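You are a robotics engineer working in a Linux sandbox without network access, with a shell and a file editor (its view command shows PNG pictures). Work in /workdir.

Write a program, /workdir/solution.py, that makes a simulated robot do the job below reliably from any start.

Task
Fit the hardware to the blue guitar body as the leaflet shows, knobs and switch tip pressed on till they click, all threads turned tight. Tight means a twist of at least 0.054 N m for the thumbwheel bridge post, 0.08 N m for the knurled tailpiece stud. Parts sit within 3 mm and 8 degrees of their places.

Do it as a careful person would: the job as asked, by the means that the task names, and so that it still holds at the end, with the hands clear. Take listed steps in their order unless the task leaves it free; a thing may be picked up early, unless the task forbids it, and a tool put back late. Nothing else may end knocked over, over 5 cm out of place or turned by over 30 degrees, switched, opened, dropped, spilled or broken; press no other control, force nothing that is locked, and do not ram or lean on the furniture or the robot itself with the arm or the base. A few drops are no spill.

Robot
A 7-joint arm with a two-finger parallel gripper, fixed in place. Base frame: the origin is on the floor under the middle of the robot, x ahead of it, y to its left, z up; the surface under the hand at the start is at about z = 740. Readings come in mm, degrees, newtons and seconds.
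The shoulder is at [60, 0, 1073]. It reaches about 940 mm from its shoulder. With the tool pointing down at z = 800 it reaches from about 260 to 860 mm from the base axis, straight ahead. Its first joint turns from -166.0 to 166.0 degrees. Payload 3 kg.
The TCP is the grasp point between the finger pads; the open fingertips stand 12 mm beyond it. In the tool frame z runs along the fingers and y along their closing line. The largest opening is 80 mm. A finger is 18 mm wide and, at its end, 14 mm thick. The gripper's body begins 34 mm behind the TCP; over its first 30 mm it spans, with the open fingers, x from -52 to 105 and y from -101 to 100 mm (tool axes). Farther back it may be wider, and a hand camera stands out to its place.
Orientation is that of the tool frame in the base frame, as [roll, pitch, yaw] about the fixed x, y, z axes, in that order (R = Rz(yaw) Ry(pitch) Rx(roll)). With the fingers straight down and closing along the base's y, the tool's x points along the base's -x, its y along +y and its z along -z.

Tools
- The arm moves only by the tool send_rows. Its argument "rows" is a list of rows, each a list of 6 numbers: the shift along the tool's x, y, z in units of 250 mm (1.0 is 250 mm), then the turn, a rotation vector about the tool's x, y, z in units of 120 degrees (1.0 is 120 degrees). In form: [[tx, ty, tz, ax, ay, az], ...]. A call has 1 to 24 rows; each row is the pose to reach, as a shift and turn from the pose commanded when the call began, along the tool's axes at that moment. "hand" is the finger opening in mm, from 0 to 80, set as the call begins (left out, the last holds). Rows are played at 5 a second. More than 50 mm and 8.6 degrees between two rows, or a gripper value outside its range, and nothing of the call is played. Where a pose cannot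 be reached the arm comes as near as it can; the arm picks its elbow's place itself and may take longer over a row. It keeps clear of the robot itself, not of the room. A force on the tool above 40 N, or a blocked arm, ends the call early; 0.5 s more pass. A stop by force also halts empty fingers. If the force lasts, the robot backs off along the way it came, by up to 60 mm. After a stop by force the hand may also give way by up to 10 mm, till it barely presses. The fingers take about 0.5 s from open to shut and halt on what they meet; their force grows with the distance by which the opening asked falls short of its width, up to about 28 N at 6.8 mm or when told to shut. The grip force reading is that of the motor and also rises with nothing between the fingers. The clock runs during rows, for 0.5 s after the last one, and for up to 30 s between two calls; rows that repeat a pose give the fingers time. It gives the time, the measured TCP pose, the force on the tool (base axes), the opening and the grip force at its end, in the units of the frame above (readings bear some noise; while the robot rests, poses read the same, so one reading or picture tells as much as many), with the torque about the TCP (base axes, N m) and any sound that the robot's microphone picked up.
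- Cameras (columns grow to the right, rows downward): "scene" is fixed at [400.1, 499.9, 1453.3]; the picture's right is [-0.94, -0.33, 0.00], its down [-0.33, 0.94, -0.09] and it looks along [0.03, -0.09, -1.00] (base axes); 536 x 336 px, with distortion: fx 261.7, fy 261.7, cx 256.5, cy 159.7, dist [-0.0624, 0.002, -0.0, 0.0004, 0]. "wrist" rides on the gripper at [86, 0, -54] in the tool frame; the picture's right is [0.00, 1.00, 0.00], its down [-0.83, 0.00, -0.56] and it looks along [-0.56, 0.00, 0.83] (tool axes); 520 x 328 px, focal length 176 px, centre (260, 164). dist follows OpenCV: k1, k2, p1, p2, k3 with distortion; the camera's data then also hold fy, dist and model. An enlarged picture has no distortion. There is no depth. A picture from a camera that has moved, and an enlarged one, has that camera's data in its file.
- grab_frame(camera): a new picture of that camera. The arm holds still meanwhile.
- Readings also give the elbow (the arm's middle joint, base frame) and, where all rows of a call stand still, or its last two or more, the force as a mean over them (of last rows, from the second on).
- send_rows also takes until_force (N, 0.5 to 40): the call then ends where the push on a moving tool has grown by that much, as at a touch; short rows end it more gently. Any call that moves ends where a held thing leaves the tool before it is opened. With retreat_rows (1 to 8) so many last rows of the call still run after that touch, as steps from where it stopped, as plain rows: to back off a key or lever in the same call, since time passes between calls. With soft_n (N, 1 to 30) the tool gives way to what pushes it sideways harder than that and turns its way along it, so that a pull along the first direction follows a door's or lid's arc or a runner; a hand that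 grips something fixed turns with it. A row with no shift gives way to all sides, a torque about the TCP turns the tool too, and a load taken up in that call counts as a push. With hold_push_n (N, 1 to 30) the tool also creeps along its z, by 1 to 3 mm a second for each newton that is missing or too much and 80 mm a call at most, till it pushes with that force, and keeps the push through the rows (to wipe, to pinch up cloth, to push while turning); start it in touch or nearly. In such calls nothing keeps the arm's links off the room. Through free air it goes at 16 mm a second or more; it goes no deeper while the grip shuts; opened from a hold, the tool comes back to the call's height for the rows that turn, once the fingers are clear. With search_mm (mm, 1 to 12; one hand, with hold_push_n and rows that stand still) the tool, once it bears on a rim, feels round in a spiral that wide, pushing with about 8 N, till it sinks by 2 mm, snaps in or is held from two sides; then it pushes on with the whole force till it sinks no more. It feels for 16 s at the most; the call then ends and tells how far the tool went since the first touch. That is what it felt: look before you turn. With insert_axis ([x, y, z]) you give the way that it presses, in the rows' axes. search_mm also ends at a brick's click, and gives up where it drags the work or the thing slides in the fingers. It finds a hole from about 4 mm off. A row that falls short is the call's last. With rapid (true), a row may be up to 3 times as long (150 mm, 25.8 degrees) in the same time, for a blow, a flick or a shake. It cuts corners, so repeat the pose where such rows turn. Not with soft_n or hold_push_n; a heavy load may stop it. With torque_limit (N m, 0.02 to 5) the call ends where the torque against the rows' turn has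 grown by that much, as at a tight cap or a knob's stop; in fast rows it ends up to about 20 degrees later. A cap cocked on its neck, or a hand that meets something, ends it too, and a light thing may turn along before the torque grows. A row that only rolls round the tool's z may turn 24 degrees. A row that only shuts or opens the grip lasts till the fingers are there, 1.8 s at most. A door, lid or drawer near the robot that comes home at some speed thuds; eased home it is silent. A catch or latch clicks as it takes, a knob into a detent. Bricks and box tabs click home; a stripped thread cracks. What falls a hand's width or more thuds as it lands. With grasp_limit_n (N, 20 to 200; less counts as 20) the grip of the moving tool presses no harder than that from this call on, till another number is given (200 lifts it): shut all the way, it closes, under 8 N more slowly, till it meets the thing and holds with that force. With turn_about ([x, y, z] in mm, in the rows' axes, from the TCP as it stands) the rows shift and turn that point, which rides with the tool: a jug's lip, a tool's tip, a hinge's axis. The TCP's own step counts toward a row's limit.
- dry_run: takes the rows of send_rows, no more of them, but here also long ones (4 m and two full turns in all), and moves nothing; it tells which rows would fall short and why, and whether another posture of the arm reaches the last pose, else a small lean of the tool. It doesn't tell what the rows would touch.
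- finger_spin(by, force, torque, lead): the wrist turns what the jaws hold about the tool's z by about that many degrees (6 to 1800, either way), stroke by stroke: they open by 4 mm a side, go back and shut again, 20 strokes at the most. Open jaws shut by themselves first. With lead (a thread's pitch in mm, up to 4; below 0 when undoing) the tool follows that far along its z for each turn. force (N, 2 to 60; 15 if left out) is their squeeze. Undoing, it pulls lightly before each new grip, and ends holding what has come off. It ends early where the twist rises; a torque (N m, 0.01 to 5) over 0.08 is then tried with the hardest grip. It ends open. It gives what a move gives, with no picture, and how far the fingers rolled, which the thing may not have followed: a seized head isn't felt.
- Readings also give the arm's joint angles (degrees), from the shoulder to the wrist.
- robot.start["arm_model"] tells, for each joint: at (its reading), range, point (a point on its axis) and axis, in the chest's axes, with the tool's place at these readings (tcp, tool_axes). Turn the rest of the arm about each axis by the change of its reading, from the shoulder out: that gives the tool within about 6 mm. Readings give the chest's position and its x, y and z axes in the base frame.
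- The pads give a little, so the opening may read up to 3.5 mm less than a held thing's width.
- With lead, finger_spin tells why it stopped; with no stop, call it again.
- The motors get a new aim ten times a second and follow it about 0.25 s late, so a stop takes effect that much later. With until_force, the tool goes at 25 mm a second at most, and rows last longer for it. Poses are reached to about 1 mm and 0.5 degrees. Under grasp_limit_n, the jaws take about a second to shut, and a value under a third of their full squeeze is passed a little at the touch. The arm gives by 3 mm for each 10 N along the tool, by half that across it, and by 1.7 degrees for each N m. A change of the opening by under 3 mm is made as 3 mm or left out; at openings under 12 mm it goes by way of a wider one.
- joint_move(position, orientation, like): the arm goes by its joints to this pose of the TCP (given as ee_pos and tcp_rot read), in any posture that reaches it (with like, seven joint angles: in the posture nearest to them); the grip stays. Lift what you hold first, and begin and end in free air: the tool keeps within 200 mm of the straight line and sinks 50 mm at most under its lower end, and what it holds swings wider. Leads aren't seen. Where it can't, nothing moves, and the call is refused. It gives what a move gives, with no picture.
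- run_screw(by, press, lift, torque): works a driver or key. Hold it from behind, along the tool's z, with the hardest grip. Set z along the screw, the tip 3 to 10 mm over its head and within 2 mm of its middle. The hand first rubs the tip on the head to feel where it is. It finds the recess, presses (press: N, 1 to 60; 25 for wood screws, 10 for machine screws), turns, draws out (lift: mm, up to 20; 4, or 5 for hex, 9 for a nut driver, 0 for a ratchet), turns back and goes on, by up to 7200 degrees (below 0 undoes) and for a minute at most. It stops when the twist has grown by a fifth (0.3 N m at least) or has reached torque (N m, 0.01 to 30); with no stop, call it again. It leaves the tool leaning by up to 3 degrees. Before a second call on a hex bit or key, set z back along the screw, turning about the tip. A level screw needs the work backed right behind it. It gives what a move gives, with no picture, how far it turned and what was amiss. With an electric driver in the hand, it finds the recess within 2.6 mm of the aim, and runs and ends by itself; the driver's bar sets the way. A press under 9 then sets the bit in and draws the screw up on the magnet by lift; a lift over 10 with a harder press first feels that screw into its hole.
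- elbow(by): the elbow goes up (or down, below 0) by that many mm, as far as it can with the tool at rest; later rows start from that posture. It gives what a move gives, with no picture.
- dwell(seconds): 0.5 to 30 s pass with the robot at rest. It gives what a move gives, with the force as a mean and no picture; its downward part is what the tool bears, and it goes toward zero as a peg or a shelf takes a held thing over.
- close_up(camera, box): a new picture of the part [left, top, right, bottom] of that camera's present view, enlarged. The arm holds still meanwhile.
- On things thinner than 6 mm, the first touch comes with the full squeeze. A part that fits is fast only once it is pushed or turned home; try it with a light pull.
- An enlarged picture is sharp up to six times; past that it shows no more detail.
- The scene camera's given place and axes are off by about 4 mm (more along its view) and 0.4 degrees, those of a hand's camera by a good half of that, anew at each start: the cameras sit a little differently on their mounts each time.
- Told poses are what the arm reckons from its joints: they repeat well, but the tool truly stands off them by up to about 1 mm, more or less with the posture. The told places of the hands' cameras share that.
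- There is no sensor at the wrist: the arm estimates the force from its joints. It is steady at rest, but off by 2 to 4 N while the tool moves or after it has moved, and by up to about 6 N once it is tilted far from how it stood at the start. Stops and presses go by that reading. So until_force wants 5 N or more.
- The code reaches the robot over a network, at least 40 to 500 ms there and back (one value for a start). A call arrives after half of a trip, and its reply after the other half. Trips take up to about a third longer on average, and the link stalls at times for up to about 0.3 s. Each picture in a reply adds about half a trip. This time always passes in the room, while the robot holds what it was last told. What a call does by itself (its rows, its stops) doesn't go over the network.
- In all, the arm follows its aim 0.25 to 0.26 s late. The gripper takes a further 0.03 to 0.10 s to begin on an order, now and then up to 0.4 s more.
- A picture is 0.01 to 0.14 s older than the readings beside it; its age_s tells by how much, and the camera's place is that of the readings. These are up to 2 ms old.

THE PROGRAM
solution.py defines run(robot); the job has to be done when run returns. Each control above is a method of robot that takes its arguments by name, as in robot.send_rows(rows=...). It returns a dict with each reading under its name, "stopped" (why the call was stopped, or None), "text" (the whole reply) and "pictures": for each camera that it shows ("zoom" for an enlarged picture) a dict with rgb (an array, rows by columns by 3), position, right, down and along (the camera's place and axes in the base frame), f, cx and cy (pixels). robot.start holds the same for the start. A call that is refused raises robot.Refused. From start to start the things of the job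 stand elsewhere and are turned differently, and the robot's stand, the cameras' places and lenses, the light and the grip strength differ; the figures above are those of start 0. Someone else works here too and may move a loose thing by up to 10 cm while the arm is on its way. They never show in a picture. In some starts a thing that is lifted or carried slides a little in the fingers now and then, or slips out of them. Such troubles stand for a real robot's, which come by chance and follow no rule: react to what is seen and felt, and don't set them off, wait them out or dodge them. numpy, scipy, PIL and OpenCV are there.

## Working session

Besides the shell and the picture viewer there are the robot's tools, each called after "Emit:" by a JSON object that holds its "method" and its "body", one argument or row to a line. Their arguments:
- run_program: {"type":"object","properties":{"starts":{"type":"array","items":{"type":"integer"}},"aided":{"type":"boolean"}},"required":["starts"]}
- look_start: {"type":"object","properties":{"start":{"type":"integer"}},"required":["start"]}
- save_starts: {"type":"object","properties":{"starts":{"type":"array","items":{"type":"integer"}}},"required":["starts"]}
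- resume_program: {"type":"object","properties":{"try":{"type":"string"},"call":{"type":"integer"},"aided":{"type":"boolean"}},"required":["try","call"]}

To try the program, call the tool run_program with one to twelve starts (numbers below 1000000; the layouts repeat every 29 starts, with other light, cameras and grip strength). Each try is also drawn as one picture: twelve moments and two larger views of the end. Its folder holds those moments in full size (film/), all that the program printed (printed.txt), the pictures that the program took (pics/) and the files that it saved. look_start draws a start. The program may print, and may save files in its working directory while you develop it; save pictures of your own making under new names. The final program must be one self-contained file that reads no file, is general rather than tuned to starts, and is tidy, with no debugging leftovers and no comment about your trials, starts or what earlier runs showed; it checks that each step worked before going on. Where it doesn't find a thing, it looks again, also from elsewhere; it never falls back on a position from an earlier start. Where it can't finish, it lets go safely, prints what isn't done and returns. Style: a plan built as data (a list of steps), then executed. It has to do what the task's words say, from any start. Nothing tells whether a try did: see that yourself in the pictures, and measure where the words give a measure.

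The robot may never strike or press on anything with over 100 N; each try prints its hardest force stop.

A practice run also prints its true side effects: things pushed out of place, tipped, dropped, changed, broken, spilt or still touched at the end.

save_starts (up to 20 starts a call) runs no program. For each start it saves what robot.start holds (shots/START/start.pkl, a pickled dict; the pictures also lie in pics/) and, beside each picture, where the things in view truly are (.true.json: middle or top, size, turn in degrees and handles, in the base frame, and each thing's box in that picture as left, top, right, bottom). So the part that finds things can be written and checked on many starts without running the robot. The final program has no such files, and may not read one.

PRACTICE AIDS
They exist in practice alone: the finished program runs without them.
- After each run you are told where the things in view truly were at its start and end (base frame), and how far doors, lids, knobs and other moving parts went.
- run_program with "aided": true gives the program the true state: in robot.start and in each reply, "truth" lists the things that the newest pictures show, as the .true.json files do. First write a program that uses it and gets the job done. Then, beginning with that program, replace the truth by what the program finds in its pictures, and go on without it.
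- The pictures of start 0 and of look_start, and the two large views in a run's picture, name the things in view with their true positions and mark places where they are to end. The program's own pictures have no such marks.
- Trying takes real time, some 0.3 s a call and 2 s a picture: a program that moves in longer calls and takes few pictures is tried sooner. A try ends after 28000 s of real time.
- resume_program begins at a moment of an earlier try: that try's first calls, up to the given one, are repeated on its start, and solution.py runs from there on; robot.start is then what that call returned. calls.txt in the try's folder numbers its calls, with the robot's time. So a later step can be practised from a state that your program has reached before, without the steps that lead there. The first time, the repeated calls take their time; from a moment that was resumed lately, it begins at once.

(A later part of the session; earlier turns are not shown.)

```bash
cd /workdir && wc -l src/*.py && cat src/10_geometry.py src/20_models.py src/25_kinds.py
```

```text
   228 src/10_geometry.py
   138 src/20_models.py
    87 src/25_kinds.py
   200 src/30_vision.py
   162 src/35_colour.py
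   222 src/40_bench.py
   308 src/50_arm.py
   225 src/60_eyes.py
   207 src/70_grasp.py
   135 src/80_hands.py
   315 src/85_fitting.py
    63 src/90_plan.py
  2290 total
import collections
import contextlib
import functools
import itertools
from dataclasses import dataclass

import cv2
import numpy as np
from scipy import ndimage
from scipy.spatial import ConvexHull, Delaunay
from scipy.spatial.transform import Rotation

# ---------------------------------------------------------------------------
# Geometry: poses are 4 x 4 matrices, lengths are mm, angles are degrees.
# ---------------------------------------------------------------------------

X, Y, Z = np.eye(3)


def pose(at=(0, 0, 0), axes=np.eye(3)):
    matrix = np.eye(4)
    matrix[:3, :3], matrix[:3, 3] = axes, at
    return matrix


def shift(x=0.0, y=0.0, z=0.0):
    return pose((x, y, z))


def turn(axis, degrees=1.0):
    return pose(axes=Rotation.from_rotvec(np.asarray(axis, float) * degrees, degrees=True).as_matrix())


def inverse(matrix):
    return pose(-matrix[:3, :3].T @ matrix[:3, 3], matrix[:3, :3].T)


def apply(matrix, points):
    return np.asarray(points, float) @ matrix[:3, :3].T + matrix[:3, 3]


def apply_each(matrices, points):
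    return points @ matrices[:, :3, :3].transpose(0, 2, 1) + matrices[:, None, :3, 3]


def rotation_vector(matrix):
    return Rotation.from_matrix(matrix[:3, :3]).as_rotvec(degrees=True)


def unit(vectors):
    return vectors / np.maximum(np.linalg.norm(vectors, axis=-1, keepdims=True), 1e-9)


def angle_between(a, b):
    return float(np.degrees(np.arccos(np.clip(unit(a) @ unit(b), -1, 1))))


def heading(vector):
    return float(np.degrees(np.arctan2(vector[1], vector[0])))


def tilt_of(matrix):
    return angle_between(matrix[:3, 2], Z)


def swing(start, end):
    """The shortest turn that takes one direction to another."""
    axis = np.cross(start, end)
    if np.linalg.norm(axis) < 1e-6:
        axis = np.cross(start, X if abs(start[0]) < 0.9 else Y)
    return turn(unit(axis), angle_between(start, end))


def circle(radius, x=0.0, y=0.0, sides=None, phase=0.0):
    sides = sides or (16 if radius < 4.2 else 32)
    angles = np.radians(phase) + np.arange(sides) * 2 * np.pi / sides
    return np.c_[x + radius * np.cos(angles), y + radius * np.sin(angles)]


def rectangle(width, length, corner=0.0, x=0.0, y=0.0):
    steps = np.linspace(0, 90, 9 if corner > 4 else 5) if corner else [45]
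    return np.array([(x + sx * (width / 2 - corner) + corner * np.cos(np.radians(90 * k + a)),
                      y + sy * (length / 2 - corner) + corner * np.sin(np.radians(90 * k + a)))
                     for k, (sx, sy) in enumerate([(1, 1), (-1, 1), (-1, -1), (1, -1)]) for a in steps])


def level(outline, z):
    return np.c_[outline, np.full(len(outline), float(z))]


def slab(outline, bottom, top):
    return np.vstack([level(outline, bottom), level(outline, top)])


def box(centre, *reach):
    """The corners of a box that reaches so far along each axis."""
    return centre + np.array(list(itertools.product(*[(-r, r) for r in reach])), float)


def lattice(reach, step):
    """Offsets out to the given reach along each axis."""
    axes = [np.arange(-np.floor(r / step), np.floor(r / step) + 1) * step for r in reach]
    return np.stack(np.meshgrid(*axes, indexing="ij"), -1).reshape(-1, 3)


def lathe(*profile, x=0.0, y=0.0):
    """A convex body of revolution from (radius, height) pairs."""
    sides = len(circle(max(radius for radius, _ in profile)))
    return np.vstack([level(circle(radius, x, y, sides), z) for radius, z in profile])


class Solid:
    """A convex piece of one material."""

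    def __init__(self, points, material=None):
        self.points, self.material = np.asarray(points, float), material
        self.hull = ConvexHull(self.points)
        self.planes = np.unique(np.round(self.hull.equations, 6), axis=0)
        self.centre = (self.points.min(0) + self.points.max(0)) / 2
        self.radius = np.linalg.norm(self.points - self.centre, axis=1).max()

    def depth_of(self, points):
        """How far each point lies inside (negative: outside)."""
        return -(points @ self.planes[:, :3].T + self.planes[:, 3]).max(1)

    def hides(self, points, eye, slack=0.15):
        """Which points the piece covers when seen from the eye."""
        rays = eye - points
        near = np.linalg.norm(np.cross(unit(rays), self.centre - points), axis=1) < self.radius
        height = points[near] @ self.planes[:, :3].T + self.planes[:, 3] + slack
        rate = rays[near] @ self.planes[:, :3].T
        crossing = -height / np.where(np.abs(rate) < 1e-9, 1e-9, rate)
        enter = np.where(rate <= -1e-9, crossing, 0).max(1, initial=0)
        leave = np.where(rate > -1e-9, crossing, 1).min(1, initial=1)
        near[near] = enter < leave
        return near


class Shape:
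    """Convex solids and flat markings, sampled along their edges and over their faces."""

    def __init__(self, solids, markings=(), spacing=1.37):
        self.solids = [Solid(*solid) for solid in solids]
        self.markings = markings
        segments = [segment for solid in self.solids for segment in self._edges(solid)]
        for outline, normal, _ in markings:
            segments += [(a, b, normal, normal, True) for a, b in zip(outline, np.roll(outline, 1, 0))]
        samples = []
        for a, b, first, second, sharp in segments:
            length = np.linalg.norm(b - a)
            count = int(np.ceil(length / spacing))
            samples += [(*(a + (b - a) * (k + 0.5) / count), *((b - a) / length), *first, *second,
                         sharp, length / count) for k in range(count)]
        samples = np.array(samples)
        at, first, second = samples[:, :3], samples[:, 6:9], samples[:, 9:12]
        outward, across = 0.1 * unit(first + second), 0.1 * unit(first - second)
        buried = self.contains(at + outward + 2 * across) & self.contains(at + outward - 2 * across)
        seam = ~self.contains(at + outward) & (self.contains(at + across) | self.contains(at - across))
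        samples = samples[~buried & ~seam]
        self.at, self.tangent = samples[:, :3], samples[:, 3:6]
        self.first, self.second = samples[:, 6:9], samples[:, 9:12]
        self.sharp, self.length = samples[:, 12] > 0, samples[:, 13]
        self.corners = np.vstack([solid.points for solid in self.solids] + [m[0] for m in markings])
        self.centre = (self.corners.min(0) + self.corners.max(0)) / 2
        self.radius = np.linalg.norm(self.corners - self.centre, axis=1).max()

    @staticmethod
    def _edges(solid):
        hull, edges = solid.hull, {}
        for face, (corners, neighbours) in enumerate(zip(hull.simplices, hull.neighbors)):
            for k, other in enumerate(neighbours):
                first, second = hull.equations[face, :3], hull.equations[other, :3]
                if face < other and first @ second < 0.9999:
                    a, b = sorted(np.delete(corners, k))
                    if np.linalg.norm(solid.points[a] - solid.points[b]) > 1e-3:
                        edges[a, b] = (solid.points[a], solid.points[b], first, second, first @ second < 0.85)
        return [edges[key] for key in sorted(edges)]

    def contains(self, points):
        inside = np.zeros(len(points), bool)
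        for solid in self.solids:
            inside |= solid.depth_of(points) > 0.005
        return inside

    def hides(self, points, eye):
        hidden = np.zeros(len(points), bool)
        for solid in self.solids:
            hidden |= solid.hides(points, eye)
        return hidden

    def visible_edges(self, eye):
        """Indices of the edge samples that show from an eye point in the shape's frame."""
        rays = eye - self.at
        first, second = (rays * self.first).sum(1) > 0, (rays * self.second).sum(1) > 0
        chosen = np.flatnonzero((first != second) | (self.sharp & first))
        return chosen[~self.hides(self.at[chosen], eye)]


@dataclass(eq=False)
class Thing:
    """A shape at a place."""

    shape: Shape
    place: np.ndarray
    name: str = ""

    @property
    def centre(self):
        return apply(self.place, self.shape.centre)

    @property
    def corners(self):
        return apply(self.place, self.shape.corners)

    def moved(self, motion):
        return Thing(self.shape, motion @ self.place, self.name)

    def overlaps(self, other):
        """Whether the two could not both be where they are."""
        small, big = sorted((self, other), key=lambda thing: thing.shape.radius)
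        points = apply(inverse(big.place) @ small.place, small.shape.at)
        return np.linalg.norm(small.centre - big.centre) < 8 or big.shape.contains(points).mean() > 0.2

    def hides(self, points, eye):
        if not (np.linalg.norm(np.cross(unit(eye - points), self.centre - points), axis=1) < self.shape.radius).any():
            return np.zeros(len(points), bool)
        back = inverse(self.place)
        return self.shape.hides(apply(back, points), apply(back, eye))


# ---------------------------------------------------------------------------
# What the things look like. A part's frame has z up and its origin under its middle.
# ---------------------------------------------------------------------------

def humbucker(colour):
    solids = [(slab(rectangle(38, 70, 2), 0, 10), None), (slab(rectangle(37.5, 69.5, 5), 10, 25.5), "black")]
    solids += [(slab(rectangle(18.8, 69.6, 9.39, x=x), 25.5, 27.3), colour) for x in (-9.5, 9.5)]
    poles = [(level(circle(2.2, x, 10.2 * k - 25.5), 27.6), Z, "chrome") for x in (-9.5, 9.5) for k in range(6)]
    return Shape(solids, poles)


def pickup_ring():
    rim = rectangle(49, 91, 2.5)
    solids = []
    for side in (1, -1):
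        end = np.vstack([rim[rim[:, 1] * side > 0], [[24.5, 36.2 * side], [-24.5, 36.2 * side]]])
        solids += [(slab(end, 0, 7), "cream"), (slab(rectangle(4.5, 72.4, x=22.25 * side), 0, 7), "cream")]
    return Shape(solids)


def bridge_post():
    return Shape([(lathe((1.6, 0), (2.4, 2), (2.4, 8)), "chrome"), (lathe((8.35, 8), (8.35, 12)), "chrome"),
                  (lathe((2, 12), (2, 23), (1.05, 24.1)), "chrome")])


def tailpiece_stud():
    return Shape([(lathe((3.05, 0), (3.95, 2.5), (3.95, 9)), "gold"), (lathe((7.3, 9), (7.3, 10.3)), "gold"),
                  (lathe((3.6, 10.3), (3.6, 17.4)), "gold"), (lathe((7.4, 17.4), (7.4, 23.4)), "gold")])


def bridge():
    saddles = [(np.vstack([level(rectangle(8.6, 8, y=y), 9), level(rectangle(0.6, 8, y=y), 12.6)]), "chrome")
               for y in 10.35 * np.arange(6) - 25.9]
    holes = [(level(circle(2.5, 0, y), 9), Z, None) for y in (-37, 37)]
    return Shape([(slab(rectangle(14, 88, 6.99), 0, 9), "chrome"), *saddles], holes)


def tailpiece():
    """The slots open towards +x."""
    bar = np.vstack([slab(rectangle(17.7, 63.4), 0, 8), level(rectangle(16.6, 63), 10), level(rectangle(14, 62), 11.4),
                     level(rectangle(10, 60), 12)])
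    hook = ([(-8.9, 31.7), (8.9, 31.7), (8.9, 35.3), (5.7, 36.8), (-8.9, 36.8)],
            [(-8.9, 36.8), (-4.6, 36.8), (-4.6, 45.1), (-8.9, 45.1)],
            [(-8.9, 45.1), (5.7, 45.1), (8.9, 46.6), (8.9, 50.5), (-6.2, 50.5), (-8.9, 47.5)])
    return Shape([(bar, "gold")] + [(slab(np.array(piece) * (1, side), 0, 5.3), "gold") for piece in hook for side in (1, -1)])


def knob(colour):
    return Shape([(lathe((12.4, 0), (12.4, 13), (11.7, 14)), colour)], [(level(circle(8.1), 14.2), Z, "chrome")])


def switch_washer():
    return Shape([(lathe((16.9, 0), (16.9, 1.6)), "cream")], [(level(circle(6.3), 1.6), Z, None)])


def switch_tip():
    return Shape([(lathe((4.9, 0), (5.05, 13), (4.05, 16.1), (0.5, 17)), "orange")])


@functools.lru_cache(maxsize=64)
def fingers(opening):
    """Both fingers in the tool's frame."""
    def bar(*sections):
        return np.array([(side * half, y + opening / 2, z) for half, inner, outer, z in sections
                         for side in (1, -1) for y in (inner, outer)])
    pieces = [(bar((6.2, 0.01, 8.6, 12), (8.7, 0.01, 8.55, 9.9), (8.8, 0.01, 8, -5.3)), "black"),
              (bar((6.2, 8.62, 13.3, 12), (8.7, 8.57, 13.35, 9.9), (8.8, 8.02, 13.4, -5.3)), "chrome"),
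              (bar((8.6, 6.95, 14.6, -5.32), (10.7, 16.25, 24, -22.5)), "chrome"),
              (bar((10.7, 16.25, 24, -22.52), (10.7, 16.25, 24.2, -34)), "chrome")]
    return Shape([(points * (1, side, 1), material) for points, material in pieces for side in (1, -1)])


# The guitar's frame lies in its top face, with x towards the neck.
BRIDGE_CAVITY, NECK_CAVITY = (-6.5, 0), (88.5, 0)
POST_BUSHINGS, STUD_BUSHINGS = ((-48.5, 37), (-48.5, -37)), ((-96.5, 41), (-96.5, -41))
VOLUME_SHAFTS, TONE_SHAFTS = ((-46.5, -82), (-68.6, -126)), ((-118.5, -82), (-140.6, -122))
SWITCH = (138.5, 92)


def guitar_top():
    markings = [(level(rectangle(40, 72, x=x), 0), Z, None) for x, _ in (BRIDGE_CAVITY, NECK_CAVITY)]
    for bushings, radii in ((POST_BUSHINGS, (2.45, 5.0)), (STUD_BUSHINGS, (3.9, 6.6))):
        markings += [(level(circle(radius, *at), 0.1), Z, None) for at in bushings for radius in radii]
    solids = []
    for x, y in VOLUME_SHAFTS + TONE_SHAFTS:
        solids += [(slab(circle(6.7, x, y, 6), 0, 2), "chrome"), (lathe((2.8, 2), (2.8, 11.2), (2, 12), x=x, y=y), "gold")]
    x, y = SWITCH
    solids += [(lathe((5.9, 0), (5.9, 3.5), (4.85, 5), x=x, y=y), "chrome"),
               (lathe((1.95, 5), (1.95, 17), (1.2, 18), x=x, y=y), "chrome")]
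    return Shape(solids, markings)


GUITAR_OUTLINE = np.array([
    (-216, 5), (-213, 50), (-207, 80), (-197, 104), (-180, 128), (-155, 146), (-130, 154), (-105, 156), (-80, 153),
    (-50, 142), (-20, 127), (10, 114), (35, 105), (50, 103), (65, 106), (100, 116), (130, 122), (160, 125), (185, 121),
    (205, 112), (215, 101), (216, 91), (210, 84), (185, 75), (168, 65), (161, 52), (167, 38), (168, 29), (143, 29),
    (119, 29), (119, -29), (136, -29), (152, -29), (141, -44), (137, -54), (141, -63), (155, -75), (175, -84),
    (184, -93), (181, -104), (170, -113), (150, -119), (130, -121), (107, -119), (80, -112), (55, -107), (40, -106),
    (25, -110), (5, -122), (-20, -137), (-50, -148), (-80, -155), (-105, -157), (-130, -154), (-155, -144),
    (-180, -123), (-197, -96), (-208, -65), (-214, -30)], float)
GUITAR_HEIGHT = 44


def guitar_body():
    contour = GUITAR_OUTLINE.astype(np.float32)
    triangles = [corners for corners in GUITAR_OUTLINE[Delaunay(GUITAR_OUTLINE).simplices]
                 if cv2.pointPolygonTest(contour, tuple(corners.mean(0)), True) > 0.01]
    solids = [(slab(corners, -GUITAR_HEIGHT, 0), "blue") for corners in triangles]
    solids.append((slab(rectangle(73, 58, x=155.5), -GUITAR_HEIGHT, -16), "bare wood"))
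    markings = [(level(rectangle(40, 72, x=x), 0), Z, "bare wood") for x, _ in (BRIDGE_CAVITY, NECK_CAVITY)]
    for a, b in zip(GUITAR_OUTLINE, np.roll(GUITAR_OUTLINE, 1, 0)):
        inward = 2.5 * unit(b - a) @ [[0, 1], [-1, 0]]
        markings.append((level(np.array([a, b, b + inward, a + inward]), 0), Z, "cream"))
    return Shape(solids, markings, spacing=4.1)


def bridge_board():
    holes = [(level(circle(radius, x, -20), 17), Z, "black") for x, radius in ((-51, 2.7), (-17, 2.7), (17, 4.3), (51, 4.3))]
    return Shape([(slab(rectangle(150, 280, 8), 0, 9), "walnut"), (slab(rectangle(135, 26, y=-20), 9, 17), "maple"),
                  (slab(rectangle(100, 30, y=70), 9, 17), "walnut")], holes, spacing=2.9)


def pickup_board():
    return Shape([(slab(rectangle(150, 280, 8), 0, 9), "walnut"), (lathe((10, 9), (10, 17), x=-30, y=-108), "walnut"),
                  (lathe((6, 17), (6, 21), x=-30, y=-108), "maple"), (lathe((1.7, 9), (1.7, 19), x=35, y=-108), "maple")],
                 spacing=2.9)


def mat(width, depth):
    return Shape([(slab(rectangle(width, depth), -1, 0), "mat")], spacing=50)


def leaflet():
    """Its frame is under the middle of its lower edge, and it leans back on its stand towards +y."""
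    corners = [(x, y, z) for x in (-212, 212) for y, z in ((0, 2), (150, 260), (153, 260), (190, 0))]
    return Shape([(np.array(corners, float), "paper")], spacing=4.1)


def leanings(*tilts):
    """Attitudes of a round part: for each tilt, a group with that tilt in all directions."""
    return [[turn(Z, yaw) @ turn(Y, tilt)
             for yaw in np.linspace(0, 360, int(14 * np.sin(np.radians(tilt))) + 1, endpoint=False)] for tilt in tilts]


def headings(*rolls, first=0):
    """Attitudes of a long part: for each roll about its long axis, a group at all yaws."""
    return [[turn(Z, first + yaw) @ turn(Y, roll) for yaw in range(0, 360 if roll % 180 else 180, 6)] for roll in rolls]


ROUND = leanings(0, 25, 49, 70, 90, 120, 150, 180)


@dataclass(eq=False)
class Hold:
    """A way to grip a part: this point of it lies between the pads, so far beyond the TCP."""

    at: tuple
    width: float
    depth: float
    spins: tuple = tuple(range(0, 360, 15))
    cost: float = 0.0


def crosswise(height, width, depth, *offsets):
    """Holds across a long part, at and beside its middle."""
    return [Hold((0, y, height), width, depth, (90, 270), abs(y) / 20) for y in sorted({0, *offsets, *np.negative(offsets)})]


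HUMBUCKER_HOLDS = crosswise(24, 37.5, 7.5, 9, 18) + [Hold((0, 0, 24), 69.5, 7.5, (0, 180), 1), Hold((0, 0, 13), 69.5, 3, (0, 180), 2)]
RING_HOLDS = (crosswise(4, 49, 9.3, 12, 24, 34) + [Hold((x, 0, 4), 4.5, 9.3, (90, 270), 1) for x in (-22.25, 22.25)]
              + [Hold((0, y, 4), 9.3, 9.3, (0, 180), 1) for y in (-40.85, 40.85)])
KNOB_HOLDS = [Hold((0, 0, 7), 24.8, 7.5), Hold((0, 0, 10), 24.8, 7.5, cost=0.5)]
STUD_HOLDS = [Hold((0, 0, 20.4), 14.8, 3.6), Hold((0, 0, 20.4), 14.8, 7.5, cost=0.3), Hold((0, 0, 15), 14.8, 3.6, cost=0.6)]
POST_HOLDS = [Hold((0, 0, 18), 4, 7.5), Hold((0, 0, 20.5), 4, 7.5, cost=0.5), Hold((0, 0, 20.5), 4, 9, cost=0.9),
              Hold((0, 0, 10), 16.7, 6.5, cost=1.5)]


@dataclass(eq=False)
class Kind:
    """A sort of part: how it looks, how it may lie, how it is held and at which tilts it can be put down."""

    name: str
    count: int
    shape: Shape
    attitudes: list
    holds: list
    rests: tuple = (0,)

    @property
    def round(self):
        return self.attitudes is ROUND

    @property
    def yaws(self):
        """The ways round in which it fits."""
        return range(0, 360, 15) if self.round else (0,) if self.name == "tailpiece" else (0, 180)

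    def area(self):
        """About how many square mm it covers."""
        spots = lattice((55, 55, 0), 1.0)
        return float(self.shape.hides(spots - 9 * Z, np.array([3000, 0, 9000])).sum())

    def length(self):
        """About how many mm of its edges show."""
        return self.shape.length[self.shape.visible_edges(np.array([60, 0, 150]))].sum()


KINDS = {kind.name: kind for kind in [
    Kind("cream humbucker", 1, humbucker("cream"), headings(0, 20, 90), HUMBUCKER_HOLDS, (0, 90)),
    Kind("black humbucker", 1, humbucker("black"), headings(0, 20, 90), HUMBUCKER_HOLDS, (0, 90)),
    Kind("ring", 2, pickup_ring(), headings(0), RING_HOLDS),
    Kind("tailpiece", 1, tailpiece(), headings(0, 180) + headings(0, 180, 270, 90, first=180), crosswise(5, 17.7, 9.5, 10, 20)),
    Kind("bridge", 1, bridge(), headings(0, 30, 180, 90), crosswise(6.5, 14, 9.5, 10, 20, 29)),
    Kind("washer", 1, switch_washer(), ROUND, [Hold((0, 0, 0.8), 33.8, 9.7)]),
    Kind("gold knob", 2, knob("amber"), ROUND, KNOB_HOLDS, (0, 90, 180)),
    Kind("black knob", 2, knob("black"), ROUND, KNOB_HOLDS, (0, 90, 180)),
    Kind("stud", 2, tailpiece_stud(), ROUND, STUD_HOLDS, (0, 90, 180)),
    Kind("post", 2, bridge_post(), ROUND, POST_HOLDS, (49, 120)),
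    Kind("tip", 1, switch_tip(), ROUND, [Hold((0, 0, 9), 10, 6), Hold((0, 0, 12), 10, 7.5, cost=0.5)], (0, 90)),
]}
BATCHES = [list(group) for _, group in itertools.groupby(KINDS.values(), lambda kind: (kind.round, kind.area > 400))]
```

```bash
cd /workdir && cat src/50_arm.py src/60_eyes.py
```

```text
# ---------------------------------------------------------------------------
# The arm and its hand camera.
# ---------------------------------------------------------------------------

class Trouble(Exception):
    """A step did not go as it should."""


class Unreachable(Trouble):
    """The arm cannot get to a pose safely."""


class Dropped(Trouble):
    """A part has left the fingers."""

    def __init__(self, part):
        super().__init__(f"the {part.name} slipped out of the fingers")
        self.part = part


def upright(yaw, pitch=0.0):
    """The tool pointing down with its camera side towards yaw; a positive pitch raises the camera."""
    return turn(Z, yaw) @ turn(X, 180) @ turn(Y, pitch)


class Kinematics:
    """The arm's joints, from the model that the robot gives."""

    def __init__(self, start):
        model = start["arm_model"]
        chest = pose(start["chest position"], np.transpose(start["chest axes"]))
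        self.rest = np.array(model["at"], float)
        self.low, self.high = np.transpose(model["range"])
        self.points, self.axes = apply(chest, model["point"]), unit(np.array(model["axis"]) @ chest[:3, :3].T)
        self.tool = chest @ pose(model["tcp"], Rotation.from_matrix(np.transpose(model["tool_axes"])).as_matrix())

    def forward(self, joints):
        """The tool's pose, and a point and the direction of each joint's axis."""
        turns = Rotation.from_rotvec(self.axes * (joints - self.rest)[:, None], degrees=True).as_matrix()
        chain, points, axes = np.eye(4), np.empty((7, 3)), np.empty((7, 3))
        for k, (point, axis, rotation) in enumerate(zip(self.points, self.axes, turns)):
            points[k], axes[k] = apply(chain, point), chain[:3, :3] @ axis
            chain = chain @ pose(point - rotation @ point, rotation)
        return chain @ self.tool, points, axes

    def solve(self, target, joints, tidy=0.0, margin=4.0):
        """Joint angles for a tool pose, starting from the given ones; tidy pulls the elbow upright."""
        low, high = self.low + margin, self.high - margin
        joints = np.clip(np.array(joints, float), low, high)
        for step in range(60):
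            tool, points, axes = self.forward(joints)
            error = np.r_[target[:3, 3] - tool[:3, 3], 4 * rotation_vector(target @ inverse(tool))]
            settling = tidy and step < 25
            if np.linalg.norm(error) < 0.5 and not settling:
                return joints
            jacobian = np.vstack([np.radians(np.cross(axes, tool[:3, 3] - points)).T, 4 * axes.T])
            room = np.minimum(joints - low, high - joints)
            outward = (joints - (low + high) / 2) * (jacobian.T @ error) > 0
            free = np.where((room < 1e-6) & outward, 1e-3, 1.0)
            solver = (jacobian * free).T @ np.linalg.inv((jacobian * free) @ jacobian.T + 0.05 * np.eye(6))
            change = solver @ error
            if settling:
                wish = np.sign((low + high) / 2 - joints) * 0.5 * np.maximum(22 - room, 0)
                wish[2] -= tidy * joints[2]
                change += wish - solver @ (jacobian @ wish)
            joints = np.clip(joints + change * min(1.0, 25 / np.abs(change).max()), low, high)
        return None

    def postures(self, target):
        """Ways to hold the tool at a pose with the elbow up."""
        wrist = target[:3, 3] - 207 * target[:3, 2] - self.points[0]
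        if np.linalg.norm(wrist) > 820:
            return
        facing = heading(wrist)
        roll = facing - heading((swing(target[:3, 2], -Z) @ target)[:3, 0]) + 180
        steep = angle_between(target[:3, 2], -Z) > 30
        for twist in (0, 80, -80) if steep else (0,):
            last = (roll - twist / 2 - self.low[6] + 16) % 360 + self.low[6] - 16
            joints = self.solve(target, [facing, 25, 0, 105, twist, 50, last], tidy=0.5)
            if joints is not None and joints[1] > -45 and abs(joints[2]) < 60 and abs(joints[0] - facing) < 70:
                yield joints


def finger_section(z):
    """A finger's half width, and how far its inner and outer side lie behind its pad."""
    heights = (-34, -22.5, -5.4, -5.3, 9.9, 12)
    return [np.interp(z, heights, values) for values in
            ((10.7, 10.7, 8.8, 8.8, 8.8, 6.2), (16.2, 16.2, 7, 0, 0, 0), (24.2, 24.2, 14.6, 14.6, 13.4, 13.3))]


@functools.cache
def finger_points(opening):
    """Points all over both fingers, in the tool's frame."""
    heights = [12, 9.9, 6, 2, -2, -5.3, -9, -13, -17, -22.5, -28, -34]
    return np.array([(x, side * (opening / 2 + y), z) for z, half, inner, outer in zip(heights, *finger_section(heights))
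                     for x in np.linspace(-half, half, 7) for y in np.linspace(inner, outer, 5) for side in (1, -1)])


def in_fingers_way(points, opening, closed):
    """Whether any of the points (tool frame) lies at the palm, or where the fingers pass as they close."""
    (x, y, _), z = np.abs(points).T, points[:, 2]
    half, inner, outer = finger_section(z)
    return ((z < -30) | (z < 12.7) & (x < half + 0.7) & (y > closed / 2 + inner + 0.6) & (y < opening / 2 + outer + 1)).any()


def hand_points():
    """Points over the gripper's body and its camera, in the tool's frame."""
    points = []
    for half, profile in ((101, [(-33, -105), (-33, -34), (33, -34), (33, -105)]),
                          (60, [(-52, -135), (-52, -46), (-33, -46)]),
                          (60, [(33, -38), (88, -46), (105, -56), (105, -105)])):
        for a, b in zip(profile, profile[1:]):
            line = np.linspace(a, b, int(np.hypot(*np.subtract(a, b)) / 10) + 2)
            points += [(x, y, z) for x, z in line for y in np.linspace(-half, half, half // 5 + 1)]
    return np.array(points + [(x, y, z) for x in (-33, 0, 33) for y in (-101, 101) for z in range(-44, -105, -10)])


HAND_POINTS = hand_points()
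PALM = Shape([(slab(rectangle(66, 202), -40, -34), None)], spacing=50)


class Arm:
    """Moves the tool clear of the bench's things, and takes pictures."""

    def __init__(self, robot):
        self.robot, self.reading = robot, robot.start
        self.lens = View.of(robot.start["pictures"]["wrist"])
        self.mount = inverse(self.tool) @ self.lens.camera
        self.correction = np.eye(4)
        self.kinematics = Kinematics(robot.start)
        self.held, self.clicked = None, False

    @property
    def joints(self):
        return np.array(self.reading["joint angles"])

    @property
    def tool(self):
        return pose(self.reading["ee_pos"],
                    Rotation.from_euler("xyz", self.reading["tcp_rot"], degrees=True).as_matrix())

    @property
    def width(self):
        return max(self.reading["width"], 0.0)

    @property
    def load(self):
        """The held part where it is now."""
        return self.held.moved(self.tool)

    def call(self, control, **arguments):
        """Runs a control, and notices when the held part is lost in it."""
        before = self.width
        try:
            self.reading = getattr(self.robot, control)(**arguments)
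        except self.robot.Refused as refusal:
            raise Trouble(f"{control} was refused: {refusal}") from None
        self.clicked |= any(sound in str(self.reading.get("heard")) for sound in ("snap", "click"))
        if self.held and (self.width < before - 2.5 or self.width < 0.7):
            lost, self.held = self.load, None
            raise Dropped(lost)
        return self.reading

    @staticmethod
    def line(start, end, stride=45.0, sweep=8.0):
        """Evenly spaced poses from start (left out) to end."""
        offset, rotation = end[:3, 3] - start[:3, 3], rotation_vector(inverse(start) @ end)
        count = int(max(1, np.ceil(np.linalg.norm(offset) / stride), np.ceil(np.linalg.norm(rotation) / sweep)))
        return [pose(offset * k / count) @ start @ turn(rotation, k / count) for k in range(1, count + 1)]

    def follow(self, poses, **options):
        """Plays the poses as rows, and tells whether that was cut short."""
        for first in range(0, len(poses), 24):
            steps = [inverse(self.tool) @ target for target in poses[first:first + 24]]
            rows = [[*map(float, step[:3, 3] / 250), *map(float, rotation_vector(step) / 120)] for step in steps]
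            if self.call("send_rows", rows=rows, **options)["stopped"]:
                return True
        return False

    def slide(self, target, stride=30.0, **options):
        self.follow(self.line(self.tool, target, stride), **options)
        self.expect(target)

    def feel(self, target, stride=2.0, force=6.0):
        """Moves gently towards a pose, and tells whether it touched something."""
        return self.follow(self.line(self.tool, target, stride), until_force=force)

    def roll(self, degrees, opening, sink=0.0):
        """Sets the fingers, then rolls the tool about its own axis, and at last moves it along that axis."""
        angles = np.linspace(0, degrees, int(abs(degrees) / (23 if abs(degrees) > 90 else 8)) + 2)
        rows = [[0.0, 0.0, 0.0, 0.0, 0.0, float(angle / 120)] for angle in angles]
        rows += [[0.0, 0.0, float(sink / 250), *rows[-1][3:]]] if sink else []
        if self.call("send_rows", rows=rows, hand=float(opening))["stopped"]:
            raise Trouble(f"the wrist was stopped ({self.reading['stopped']})")

    def off(self, target):
        return np.linalg.norm((self.tool - target)[:3, 3])

    def expect(self, target):
        error = inverse(target) @ self.tool
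        if np.linalg.norm(error[:3, 3]) > 6 or np.linalg.norm(rotation_vector(error)) > 4:
            raise Trouble(f"the arm fell short ({self.reading['stopped']})")

    def grip(self, opening):
        self.call("send_rows", rows=[[0.0] * 6], hand=float(np.clip(opening, 0, 80)))

    def clear(self, relief, joints, room=0.0):
        """Whether the hand, what it holds and the forearm stay over the relief in a posture."""
        tool, pivots, _ = self.kinematics.forward(joints)
        links = np.vstack([np.linspace(tool[:3, 3] - 165 * tool[:3, 2], tool[:3, 3] - 215 * tool[:3, 2], 3),
                           np.linspace(pivots[4], pivots[3], 8)])
        if relief.gap(links, 50) < 60:
            return False
        points = [HAND_POINTS, box(np.zeros(3), 9, self.width / 2 + 14, 12), box(np.zeros(3), 9, self.width / 2, 12)]
        if self.held:
            points.append(apply(self.held.place, self.held.shape.at[::7]))
        return not room or relief.gap(apply(tool, np.vstack(points)), 12) > room

    def posture(self, target, relief, room=0.0):
        """The nearest safe posture for a tool pose, or None."""
        postures = [joints for joints in self.kinematics.postures(target) if self.clear(relief, joints, room)]
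        return min(postures, key=lambda joints: np.abs(joints - self.joints).sum(), default=None)

    def route(self, target, joints, relief):
        """Postures that lead to a pose at the lowest height at which the way is clear."""
        low = max(self.tool[2, 3], target[2, 3]) if not self.held else min(self.tool[2, 3], target[2, 3])
        for rise in (0, 15, 30, 45, 60, 80, 100, 130, 160, 200, 250, 320):
            start, end = (shift(z=max(low + rise - tool[2, 3], 0)) @ tool for tool in (self.tool, target))
            first, last = self.kinematics.solve(start, self.joints, margin=0), self.kinematics.solve(end, joints)
            if first is None or last is None:
                continue
            ways = [[first, last]]
            if self.held:
                about = heading(end[:3, 3] - self.kinematics.points[0]) - heading(start[:3, 3] - self.kinematics.points[0])
                over = pose(end[:3, 3], (turn(Z, about) @ start)[:3, :3])
                ways.insert(0, [first, self.kinematics.solve(over, first + about * np.eye(7)[0]), last])
            for way in ways:
                if all(stop is not None for stop in way) and all(
                        self.clear(relief, between, 8 if self.held else 15) for a, b in zip(way, way[1:])
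                        for between in np.linspace(a, b, int(np.abs(b - a).max() / 4) + 2)):
                    return start, way, end
        raise Unreachable("there is no clear way")

    def travel(self, target, joints, relief):
        """Goes up, across and down to a pose. A held part is taken across slowly."""
        start, way, end = self.route(target, joints, relief)
        if start[2, 3] > self.tool[2, 3] + 1:
            self.slide(start)
        if len(way) == 3:
            first = way.pop(0)
            distance = np.linalg.norm(end[:3, 3] - start[:3, 3])
            count = int(max(distance / 28, np.abs(way[0] - first).max() / 3.5)) + 2
            self.follow([self.kinematics.forward(between)[0] for between in np.linspace(first, way[0], count)[1:]])
        hops = int(np.abs(way[1] - way[0])[:4].max() / 60) + 1
        for stop in np.linspace(*way, hops + 1)[1:-1]:
            self.swing_to(self.kinematics.forward(stop)[0], stop)
        self.swing_to(end, way[1])
        if end[2, 3] > target[2, 3] + 0.5:
            self.slide(target)

    def swing_to(self, target, joints):
        angles = Rotation.from_matrix(target[:3, :3]).as_euler("xyz", degrees=True)
        self.call("joint_move", position=target[:3, 3].tolist(), orientation=angles.tolist(), like=joints.tolist())
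        self.expect(target)

    def pixels(self, tool, points):
        self.lens.camera = tool @ self.mount @ self.correction
        return self.lens.project(np.asarray(points, float))[0]

    def picture(self, points=None):
        """A hand camera picture, enlarged round the given points."""
        self.call("dwell", seconds=0.5)
        screens = [Thing(fingers(round(self.width, 1)), self.tool), Thing(PALM, self.tool)]
        screens += [self.load] if self.held else []
        if points is None:
            return View.of(self.robot.grab_frame(camera="wrist")["pictures"]["wrist"], self.correction, screens)
        pixels = np.clip(self.pixels(self.tool, points), 0, self.lens.size)
        half = np.clip((np.ptp(pixels, axis=0) / self.lens.size).max(), 1 / 6, 0.98) * self.lens.size / 2
        middle = np.clip((pixels.min(0) + pixels.max(0)) / 2, half, self.lens.size - half)
        frame = [int(round(v)) for v in (*(middle - half), *(middle + half))]
        return View.of(self.robot.close_up(camera="wrist", box=frame)["pictures"]["zoom"], self.correction, screens)

    def with_eye(self, eye, attitude):
        """The tool pose of the given attitude that has the camera at an eye point."""
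        return pose(eye - apply(attitude, self.mount[:3, 3]), attitude[:3, :3])

    def look_from(self, eye, points, relief):
        """A picture of the points from an eye point, or from as near to it as the arm gets."""
        inward = unit((self.kinematics.points[0] - eye) * (1, 1, 0))
        for back, up in ((0, 0), (40, 0), (0, 60), (90, 0), (90, 60), (150, 30), (220, 60), (-80, 40)):
            options = []
            for yaw, pitch in itertools.product(range(0, 360, 10), (15, 34, 50)):
                tool = self.with_eye(eye + back * inward + up * Z, upright(yaw, pitch))
                pixels = self.pixels(tool, points)
                beyond = max(-pixels.min(), (pixels - self.lens.size * (1, 0.66)).max(), 0)
                spread = np.sqrt(np.prod(np.maximum(np.ptp(pixels, axis=0), (np.ptp(pixels, axis=0) / self.lens.size).max()
                                                    * self.lens.size)) / cv2.contourArea(cv2.convexHull(np.float32(pixels))))
                effort = np.linalg.norm(rotation_vector(inverse(self.tool) @ tool))
                options.append((beyond / 100 + spread + effort / 600, tool))
            options.sort(key=lambda option: option[0])
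            for _, tool in options[:24]:
                joints = self.posture(tool, relief, 15)
                if joints is not None:
                    self.travel(tool, joints, relief)
                    return self.picture(points)
        raise Unreachable("the camera cannot get there")


# ---------------------------------------------------------------------------
# Looking: at the bench, for the parts, at one part, and at a seat on the guitar.
# ---------------------------------------------------------------------------

UNDER_THE_TOP = Shape([(slab(rectangle(600, 400), -GUITAR_HEIGHT, -0.3), None)], spacing=200)


class Eyes:
    def __init__(self, arm, bench):
        self.arm, self.bench = arm, bench

    def get_bearings(self):
        """Finds the guitar and what stands round it, and learns how the hand camera sits."""
        self.find_bench()
        self.look_over()
        self.calibrate()
        self.measure_guitar()

    def find_bench(self):
        arm, start = self.arm, self.arm.tool
        above = Relief([], start[2, 3] - 80)
        for about in (None, 0, 35, -35, 70, -70):
            if about is None:
                pictures = [arm.robot.start["pictures"]["scene"]]
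            else:
                tool = turn(Z, about) @ pose(start[:3, 3]) @ upright(heading(start[:3, 3]), 25)
                joints = arm.posture(tool, above)
                if joints is None:
                    continue
                arm.swing_to(tool, joints)
                pictures = [arm.robot.grab_frame(camera=camera)["pictures"][camera] for camera in ("scene", "wrist")]
            for view in map(View.of, pictures):
                with contextlib.suppress(Trouble):
                    self.bench.mat = find_mat(view)
                    self.bench.find_guitar([view], Palette(view))
                    return
        raise Trouble("the guitar is nowhere to be seen")

    def look_over(self):
        """Takes the big things from pictures of the whole bench."""
        arm, bench = self.arm, self.bench
        frame = pose((*bench.guitar[:2, 3], TABLE), bench.mat.place[:3, :3])
        above = Relief([*bench.things()[1:], surroundings(bench.mat), Thing(LEAFLET, frame @ shift(y=200))], TABLE + 80)
        for eye in ((0, 0, 450), (0, -60, 540), (90, 30, 500)):
            with contextlib.suppress(Trouble):
                views = [arm.look_from(apply(frame, eye), apply(frame, box((20, 140, 0), 560, 260, 0)), above)]
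                views += [arm.picture(apply(frame, box((x, 70, 0), 290, 200, 0))) for x in (-270, 270)]
                return bench.find_furniture(views)
        raise Trouble("the things on the bench could not be made out")

    def calibrate(self):
        """Corrects the hand camera's place by where the fingers show in its pictures."""
        arm, places = self.arm, []
        for opening in (0, 30):
            arm.grip(opening)
            view = arm.picture(apply(arm.tool, box((0, 0, -3), 10, opening / 2 + 20, 17)))
            view.camera, view.screens, shape = arm.mount, [], fingers(arm.width)
            start = places[0] if places else search(shape, [np.eye(4)], [EdgeMap(view, np.zeros(3), 0.5)], lattice((7, 7, 7), 0.4))
            places.append(fit(shape, start, [view], (0.7, 0.5, 0.4) if places else REACHES, (9, 9, 9, 0.01, 0.01, 0.01)))
        arm.correction = inverse(arm.mount) @ inverse(np.mean(places, 0)) @ arm.mount
        arm.grip(80)

    def measure_guitar(self):
        bench, relief = self.bench, self.bench.airspace()
        views = [self.arm.look_from(apply(bench.guitar, (x, -20, 190)), apply(bench.guitar, box((x / 2 - 10, -20, 0), 130, 100, 0)),
                                    relief) for x in (-90, 60)]
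        bench.move_guitar(fit(GUITAR_TOP, bench.guitar, views, (4, 3, 2, 1, 0.5, 0.4), (9, 9, 9, 0.01, 0.01, 3), bench.fitted))

    def scan(self, spots, height=300):
        """Looks down on each spot (in the mat's frame) for the parts that are missing."""
        bench, relief, views = self.bench, self.bench.airspace(), []
        for k, (x, y) in enumerate(spots):
            eye, area = (x + (25 if k % 2 else -25), y - 20, height), box((x, y, 15), 0.53 * height, height / 3, 0)
            with contextlib.suppress(Unreachable):
                views.append(self.arm.look_from(apply(bench.mat.place, eye), apply(bench.mat.place, area), relief))
        for board in bench.others[1:]:
            if sum(view.inside(view.project(board.centre)[0], -100) for view in views) > 2:
                board.place = fit(board.shape, board.place, views, (6, 4, 3, 2, 1.5, 1), (9, 9, 3, 0.01, 0.01, 3), bench.loose)
                board.place[2, 3] = TABLE
        bench.find_parts(views)

    def columns(self, xs, count=5):
        """Spots in lines from the mat's front edge to its back and on from there to the front."""
        front = self.bench.mat.shape.corners[:, 1].min() + 25
        return [(x, front + 100 * k) for n, x in enumerate(xs) for k in range(count)[::1 if n % 2 else -1]]

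    def survey(self):
        """Finds the loose parts afresh, round the boards."""
        bench = self.bench
        bench.loose = []
        self.scan(self.columns([apply(inverse(bench.mat.place), board.centre)[0] for board in bench.others[1:]]))
        if any(bench.missing(kind) > 0 for kind in KINDS.values()):
            self.sweep()

    def sweep(self):
        """Finds the loose parts afresh, all over the mat."""
        half = self.bench.mat.shape.corners[:, 0].max()
        self.bench.loose = []
        self.scan(self.columns(np.linspace(-half + 130, half - 130, 4), 6))

    def start_afresh(self):
        self.arm.grip(80)
        self.look_over()
        self.measure_guitar()
        self.survey()

    def seek(self, kind, near=None):
        """Looks for a lost part: where it was last, then all over the mat."""
        bench = self.bench
        count = bench.missing(kind)
        self.arm.grip(80)
        if near is not None:
            x, y, _ = apply(inverse(bench.mat.place), near)
            self.scan([(x, y + offset) for offset in (-75, 0, 75)], 280)
        if bench.missing(kind) >= count:
            self.sweep()

    def two_views(self, part, turned=0, spread=70):
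        """Close pictures of a part from its two sides, with the hand turned by about an angle from how it stands."""
        arm, centre, relief = self.arm, part.centre, self.bench.airspace()
        yaw = heading(arm.tool[:3, 1]) + 90 + turned + heading(centre) - heading(arm.tool[:3, 3])
        around = self.bench.relief([part])
        marks = centre + (apply(part.place, part.shape.at[::len(part.shape.at) // 12]) - centre) * (1, 1, 0)
        marks[:, 2] = np.maximum(marks[:, 2], around.under(marks))
        options = []
        for change, pitch in itertools.product(range(-180, 180, 15), (0, 20, 40)):
            eyes = centre + apply(turn(Z, yaw + change), [(35 - 1.2 * pitch, side, 135) for side in (spread, -spread)])
            tools = [arm.with_eye(eye, upright(yaw + change, pitch)) for eye in eyes]
            hidden = 1 - np.mean([around.in_sight(marks, eye) for eye in eyes])
            lengthwise = 0 if KINDS[part.name].round else abs(tools[0][:3, 1] @ part.place[:3, 1])
            options.append((abs(change) / 90 + pitch / 10 + 5 * hidden + 2 * lengthwise, tools))
        for _, tools in sorted(options, key=lambda option: option[0]):
            joints = arm.posture(tools[0], relief, 12)
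            other = None if joints is None else arm.kinematics.solve(tools[1], joints)
            if other is not None and arm.clear(relief, other, 12):
                points = np.vstack([box(corner, 12, 12, 8) for corner in part.corners[::3]])
                arm.travel(tools[0], joints, relief)
                first = arm.picture(points)
                arm.slide(tools[1], 40)
                return [first, arm.picture(points)]
        raise Unreachable(f"the camera cannot get near the {part.name}")

    def inspect(self, part):
        """Measures how a loose part lies, and tells whether it is there at all."""
        kind, views = KINDS[part.name], []
        reach = max(8, 0.25 * kind.shape.radius)
        for turned, spread in ((0, 70), (90, 55)):
            views += self.two_views(part, turned, spread)
            sighting = self.bench.locate(kind, views, part.centre, (reach, reach, 10), [part])
            note("inspect", part.name, sighting and (sighting.part.centre.round(1), round(tilt_of(sighting.part.place)), np.round([sighting.area, sighting.edges, sighting.merit], 2)))
            if sighting is None or sighting.merit < 0.2:
                return False
            if sighting.merit > 0.85:
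                break
        part.place = sighting.part.place
        return sighting.sure

    def glance(self, part):
        """Takes a last look at a part that the fingers are over, and tells whether it is still there."""
        view = self.arm.picture(np.vstack([box(corner, 5, 5, 3) for corner in part.corners[::3]]))
        screens = self.bench.screens(part.centre, part.shape.radius, [part])
        give = (2, 2, 0.1, 0.2, 0.2, 0.01 if KINDS[part.name].round else 1)
        place = fit(part.shape, part.place, [view], REACHES[1:], give, screens)
        borne, whole = edge_support(part.shape, place, [view], screens)
        note("glance", (place - part.place)[:3, 3].round(1), round(borne), round(whole))
        if borne > 0.3 * whole and whole > 0.3 * KINDS[part.name].length:
            part.place = place
        return borne > 0.2 * whole or whole < 0.3 * KINDS[part.name].length

    def check_grip(self):
        """Measures how the held part sits between the fingers."""
        arm, held = self.arm, self.arm.held
        view = arm.picture(np.vstack([box(corner, 5, 5, 5) for corner in arm.load.corners[::3]]))
        view.camera, view.screens = arm.mount @ arm.correction, [Thing(fingers(round(arm.width, 1)), np.eye(4))]
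        give, edges = (1.0, 0.2, 0.4, 0.3, 3, 0.3), [EdgeMap(view, held.centre, 0.6)]
        turned = [nudge(held.place, np.array([0, 0, 0, 0, angle, 0]), 8 * Z) for angle in range(-24, 25, 3)]
        fall = np.arange(-3, 10, 0.4)[:, None] * unit(arm.tool[2, :3] * (-1, 0, -1))
        options = []
        for start, favour in ((held.place, 1.15), (search(held.shape, turned, edges, fall), 1.0)):
            place = fit(held.shape, start, [view], REACHES[1:], give)
            borne, whole = edge_support(held.shape, place, [view])
            options.append((favour * borne - 0.2 * whole, borne / max(whole, 1), place))
        _, share, place = max(options, key=lambda option: option[0])
        note("grip", (apply(place, held.shape.centre) - held.centre).round(1), rotation_vector(place @ inverse(held.place)).round(1), [round(o[1], 2) for o in options])
        if share > 0.25:
            held.place = place
        return share > 0.25

    def register(self, views, spot, screens=()):
        """Sets the guitar's place by how it and the parts on it show round a spot of its top."""
        bench = self.bench
        near = [part.moved(inverse(bench.guitar)) for part in bench.fitted]
        near = [part for part in near if np.linalg.norm(part.corners[:, :2] - spot[:2], axis=1).min() < 60]
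        solids = [(apply(part.place, solid.points), None) for part in near for solid in part.shape.solids]
        solids += [(solid.points, None) for solid in GUITAR_TOP.solids if np.linalg.norm(solid.centre[:2] - spot[:2]) < 130]
        markings = [(apply(part.place, outline), normal, None) for part in near for outline, normal, _ in part.shape.markings]
        marks = Shape(solids, [*markings, *GUITAR_TOP.markings])
        screens, start = [*screens, Thing(UNDER_THE_TOP, bench.guitar)], bench.guitar
        for _ in range(2):
            place = fit(marks, start, views, give=(3, 3, 0.7, 0.01, 0.01, 0.2), screens=screens)
            borne, whole = edge_support(marks, place, views, screens)
            note("register", (apply(inverse(bench.guitar) @ place, spot) - spot).round(2), round(borne), round(whole))
            if borne > 0.3 * whole:
                return bench.move_guitar(place)
            start = search(marks, [start], [EdgeMap(view, apply(start, spot), 1.0) for view in views], lattice((12, 12, 0), 0.7))
        raise Trouble("the guitar is not where it was")

    def confirm(self, part, turned):
        """Measures a part that should be on its seat, and tells whether it shows there."""
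        bench = self.bench
        seat = inverse(bench.guitar) @ part.place
        views = self.two_views(part, turned, 60)
        self.register(views, seat[:3, 3], [part])
        screens = [*bench.screens(part.centre, part.shape.radius), Thing(UNDER_THE_TOP, bench.guitar)]
        part.place = bench.guitar @ seat
        start = search(part.shape, [part.place], [EdgeMap(view, part.centre, 0.6) for view in views], lattice((2, 2, 6), 0.5))
        options = []
        for place in (part.place, start):
            place = fit(part.shape, place, views, REACHES[1:], (3, 3, 3, 2, 2, 0.01 if KINDS[part.name].round else 3), screens)
            options.append((*edge_support(part.shape, place, views, screens), place))
        borne, whole, part.place = max(options, key=lambda option: option[0] - 0.3 * option[1])
        note("confirm", part.name, ((inverse(bench.guitar) @ part.place)[:3, 3] - seat[:3, 3]).round(1), rotation_vector(inverse(bench.guitar @ seat) @ part.place).round(1), round(borne), round(whole))
        return borne > 0.3 * whole
```

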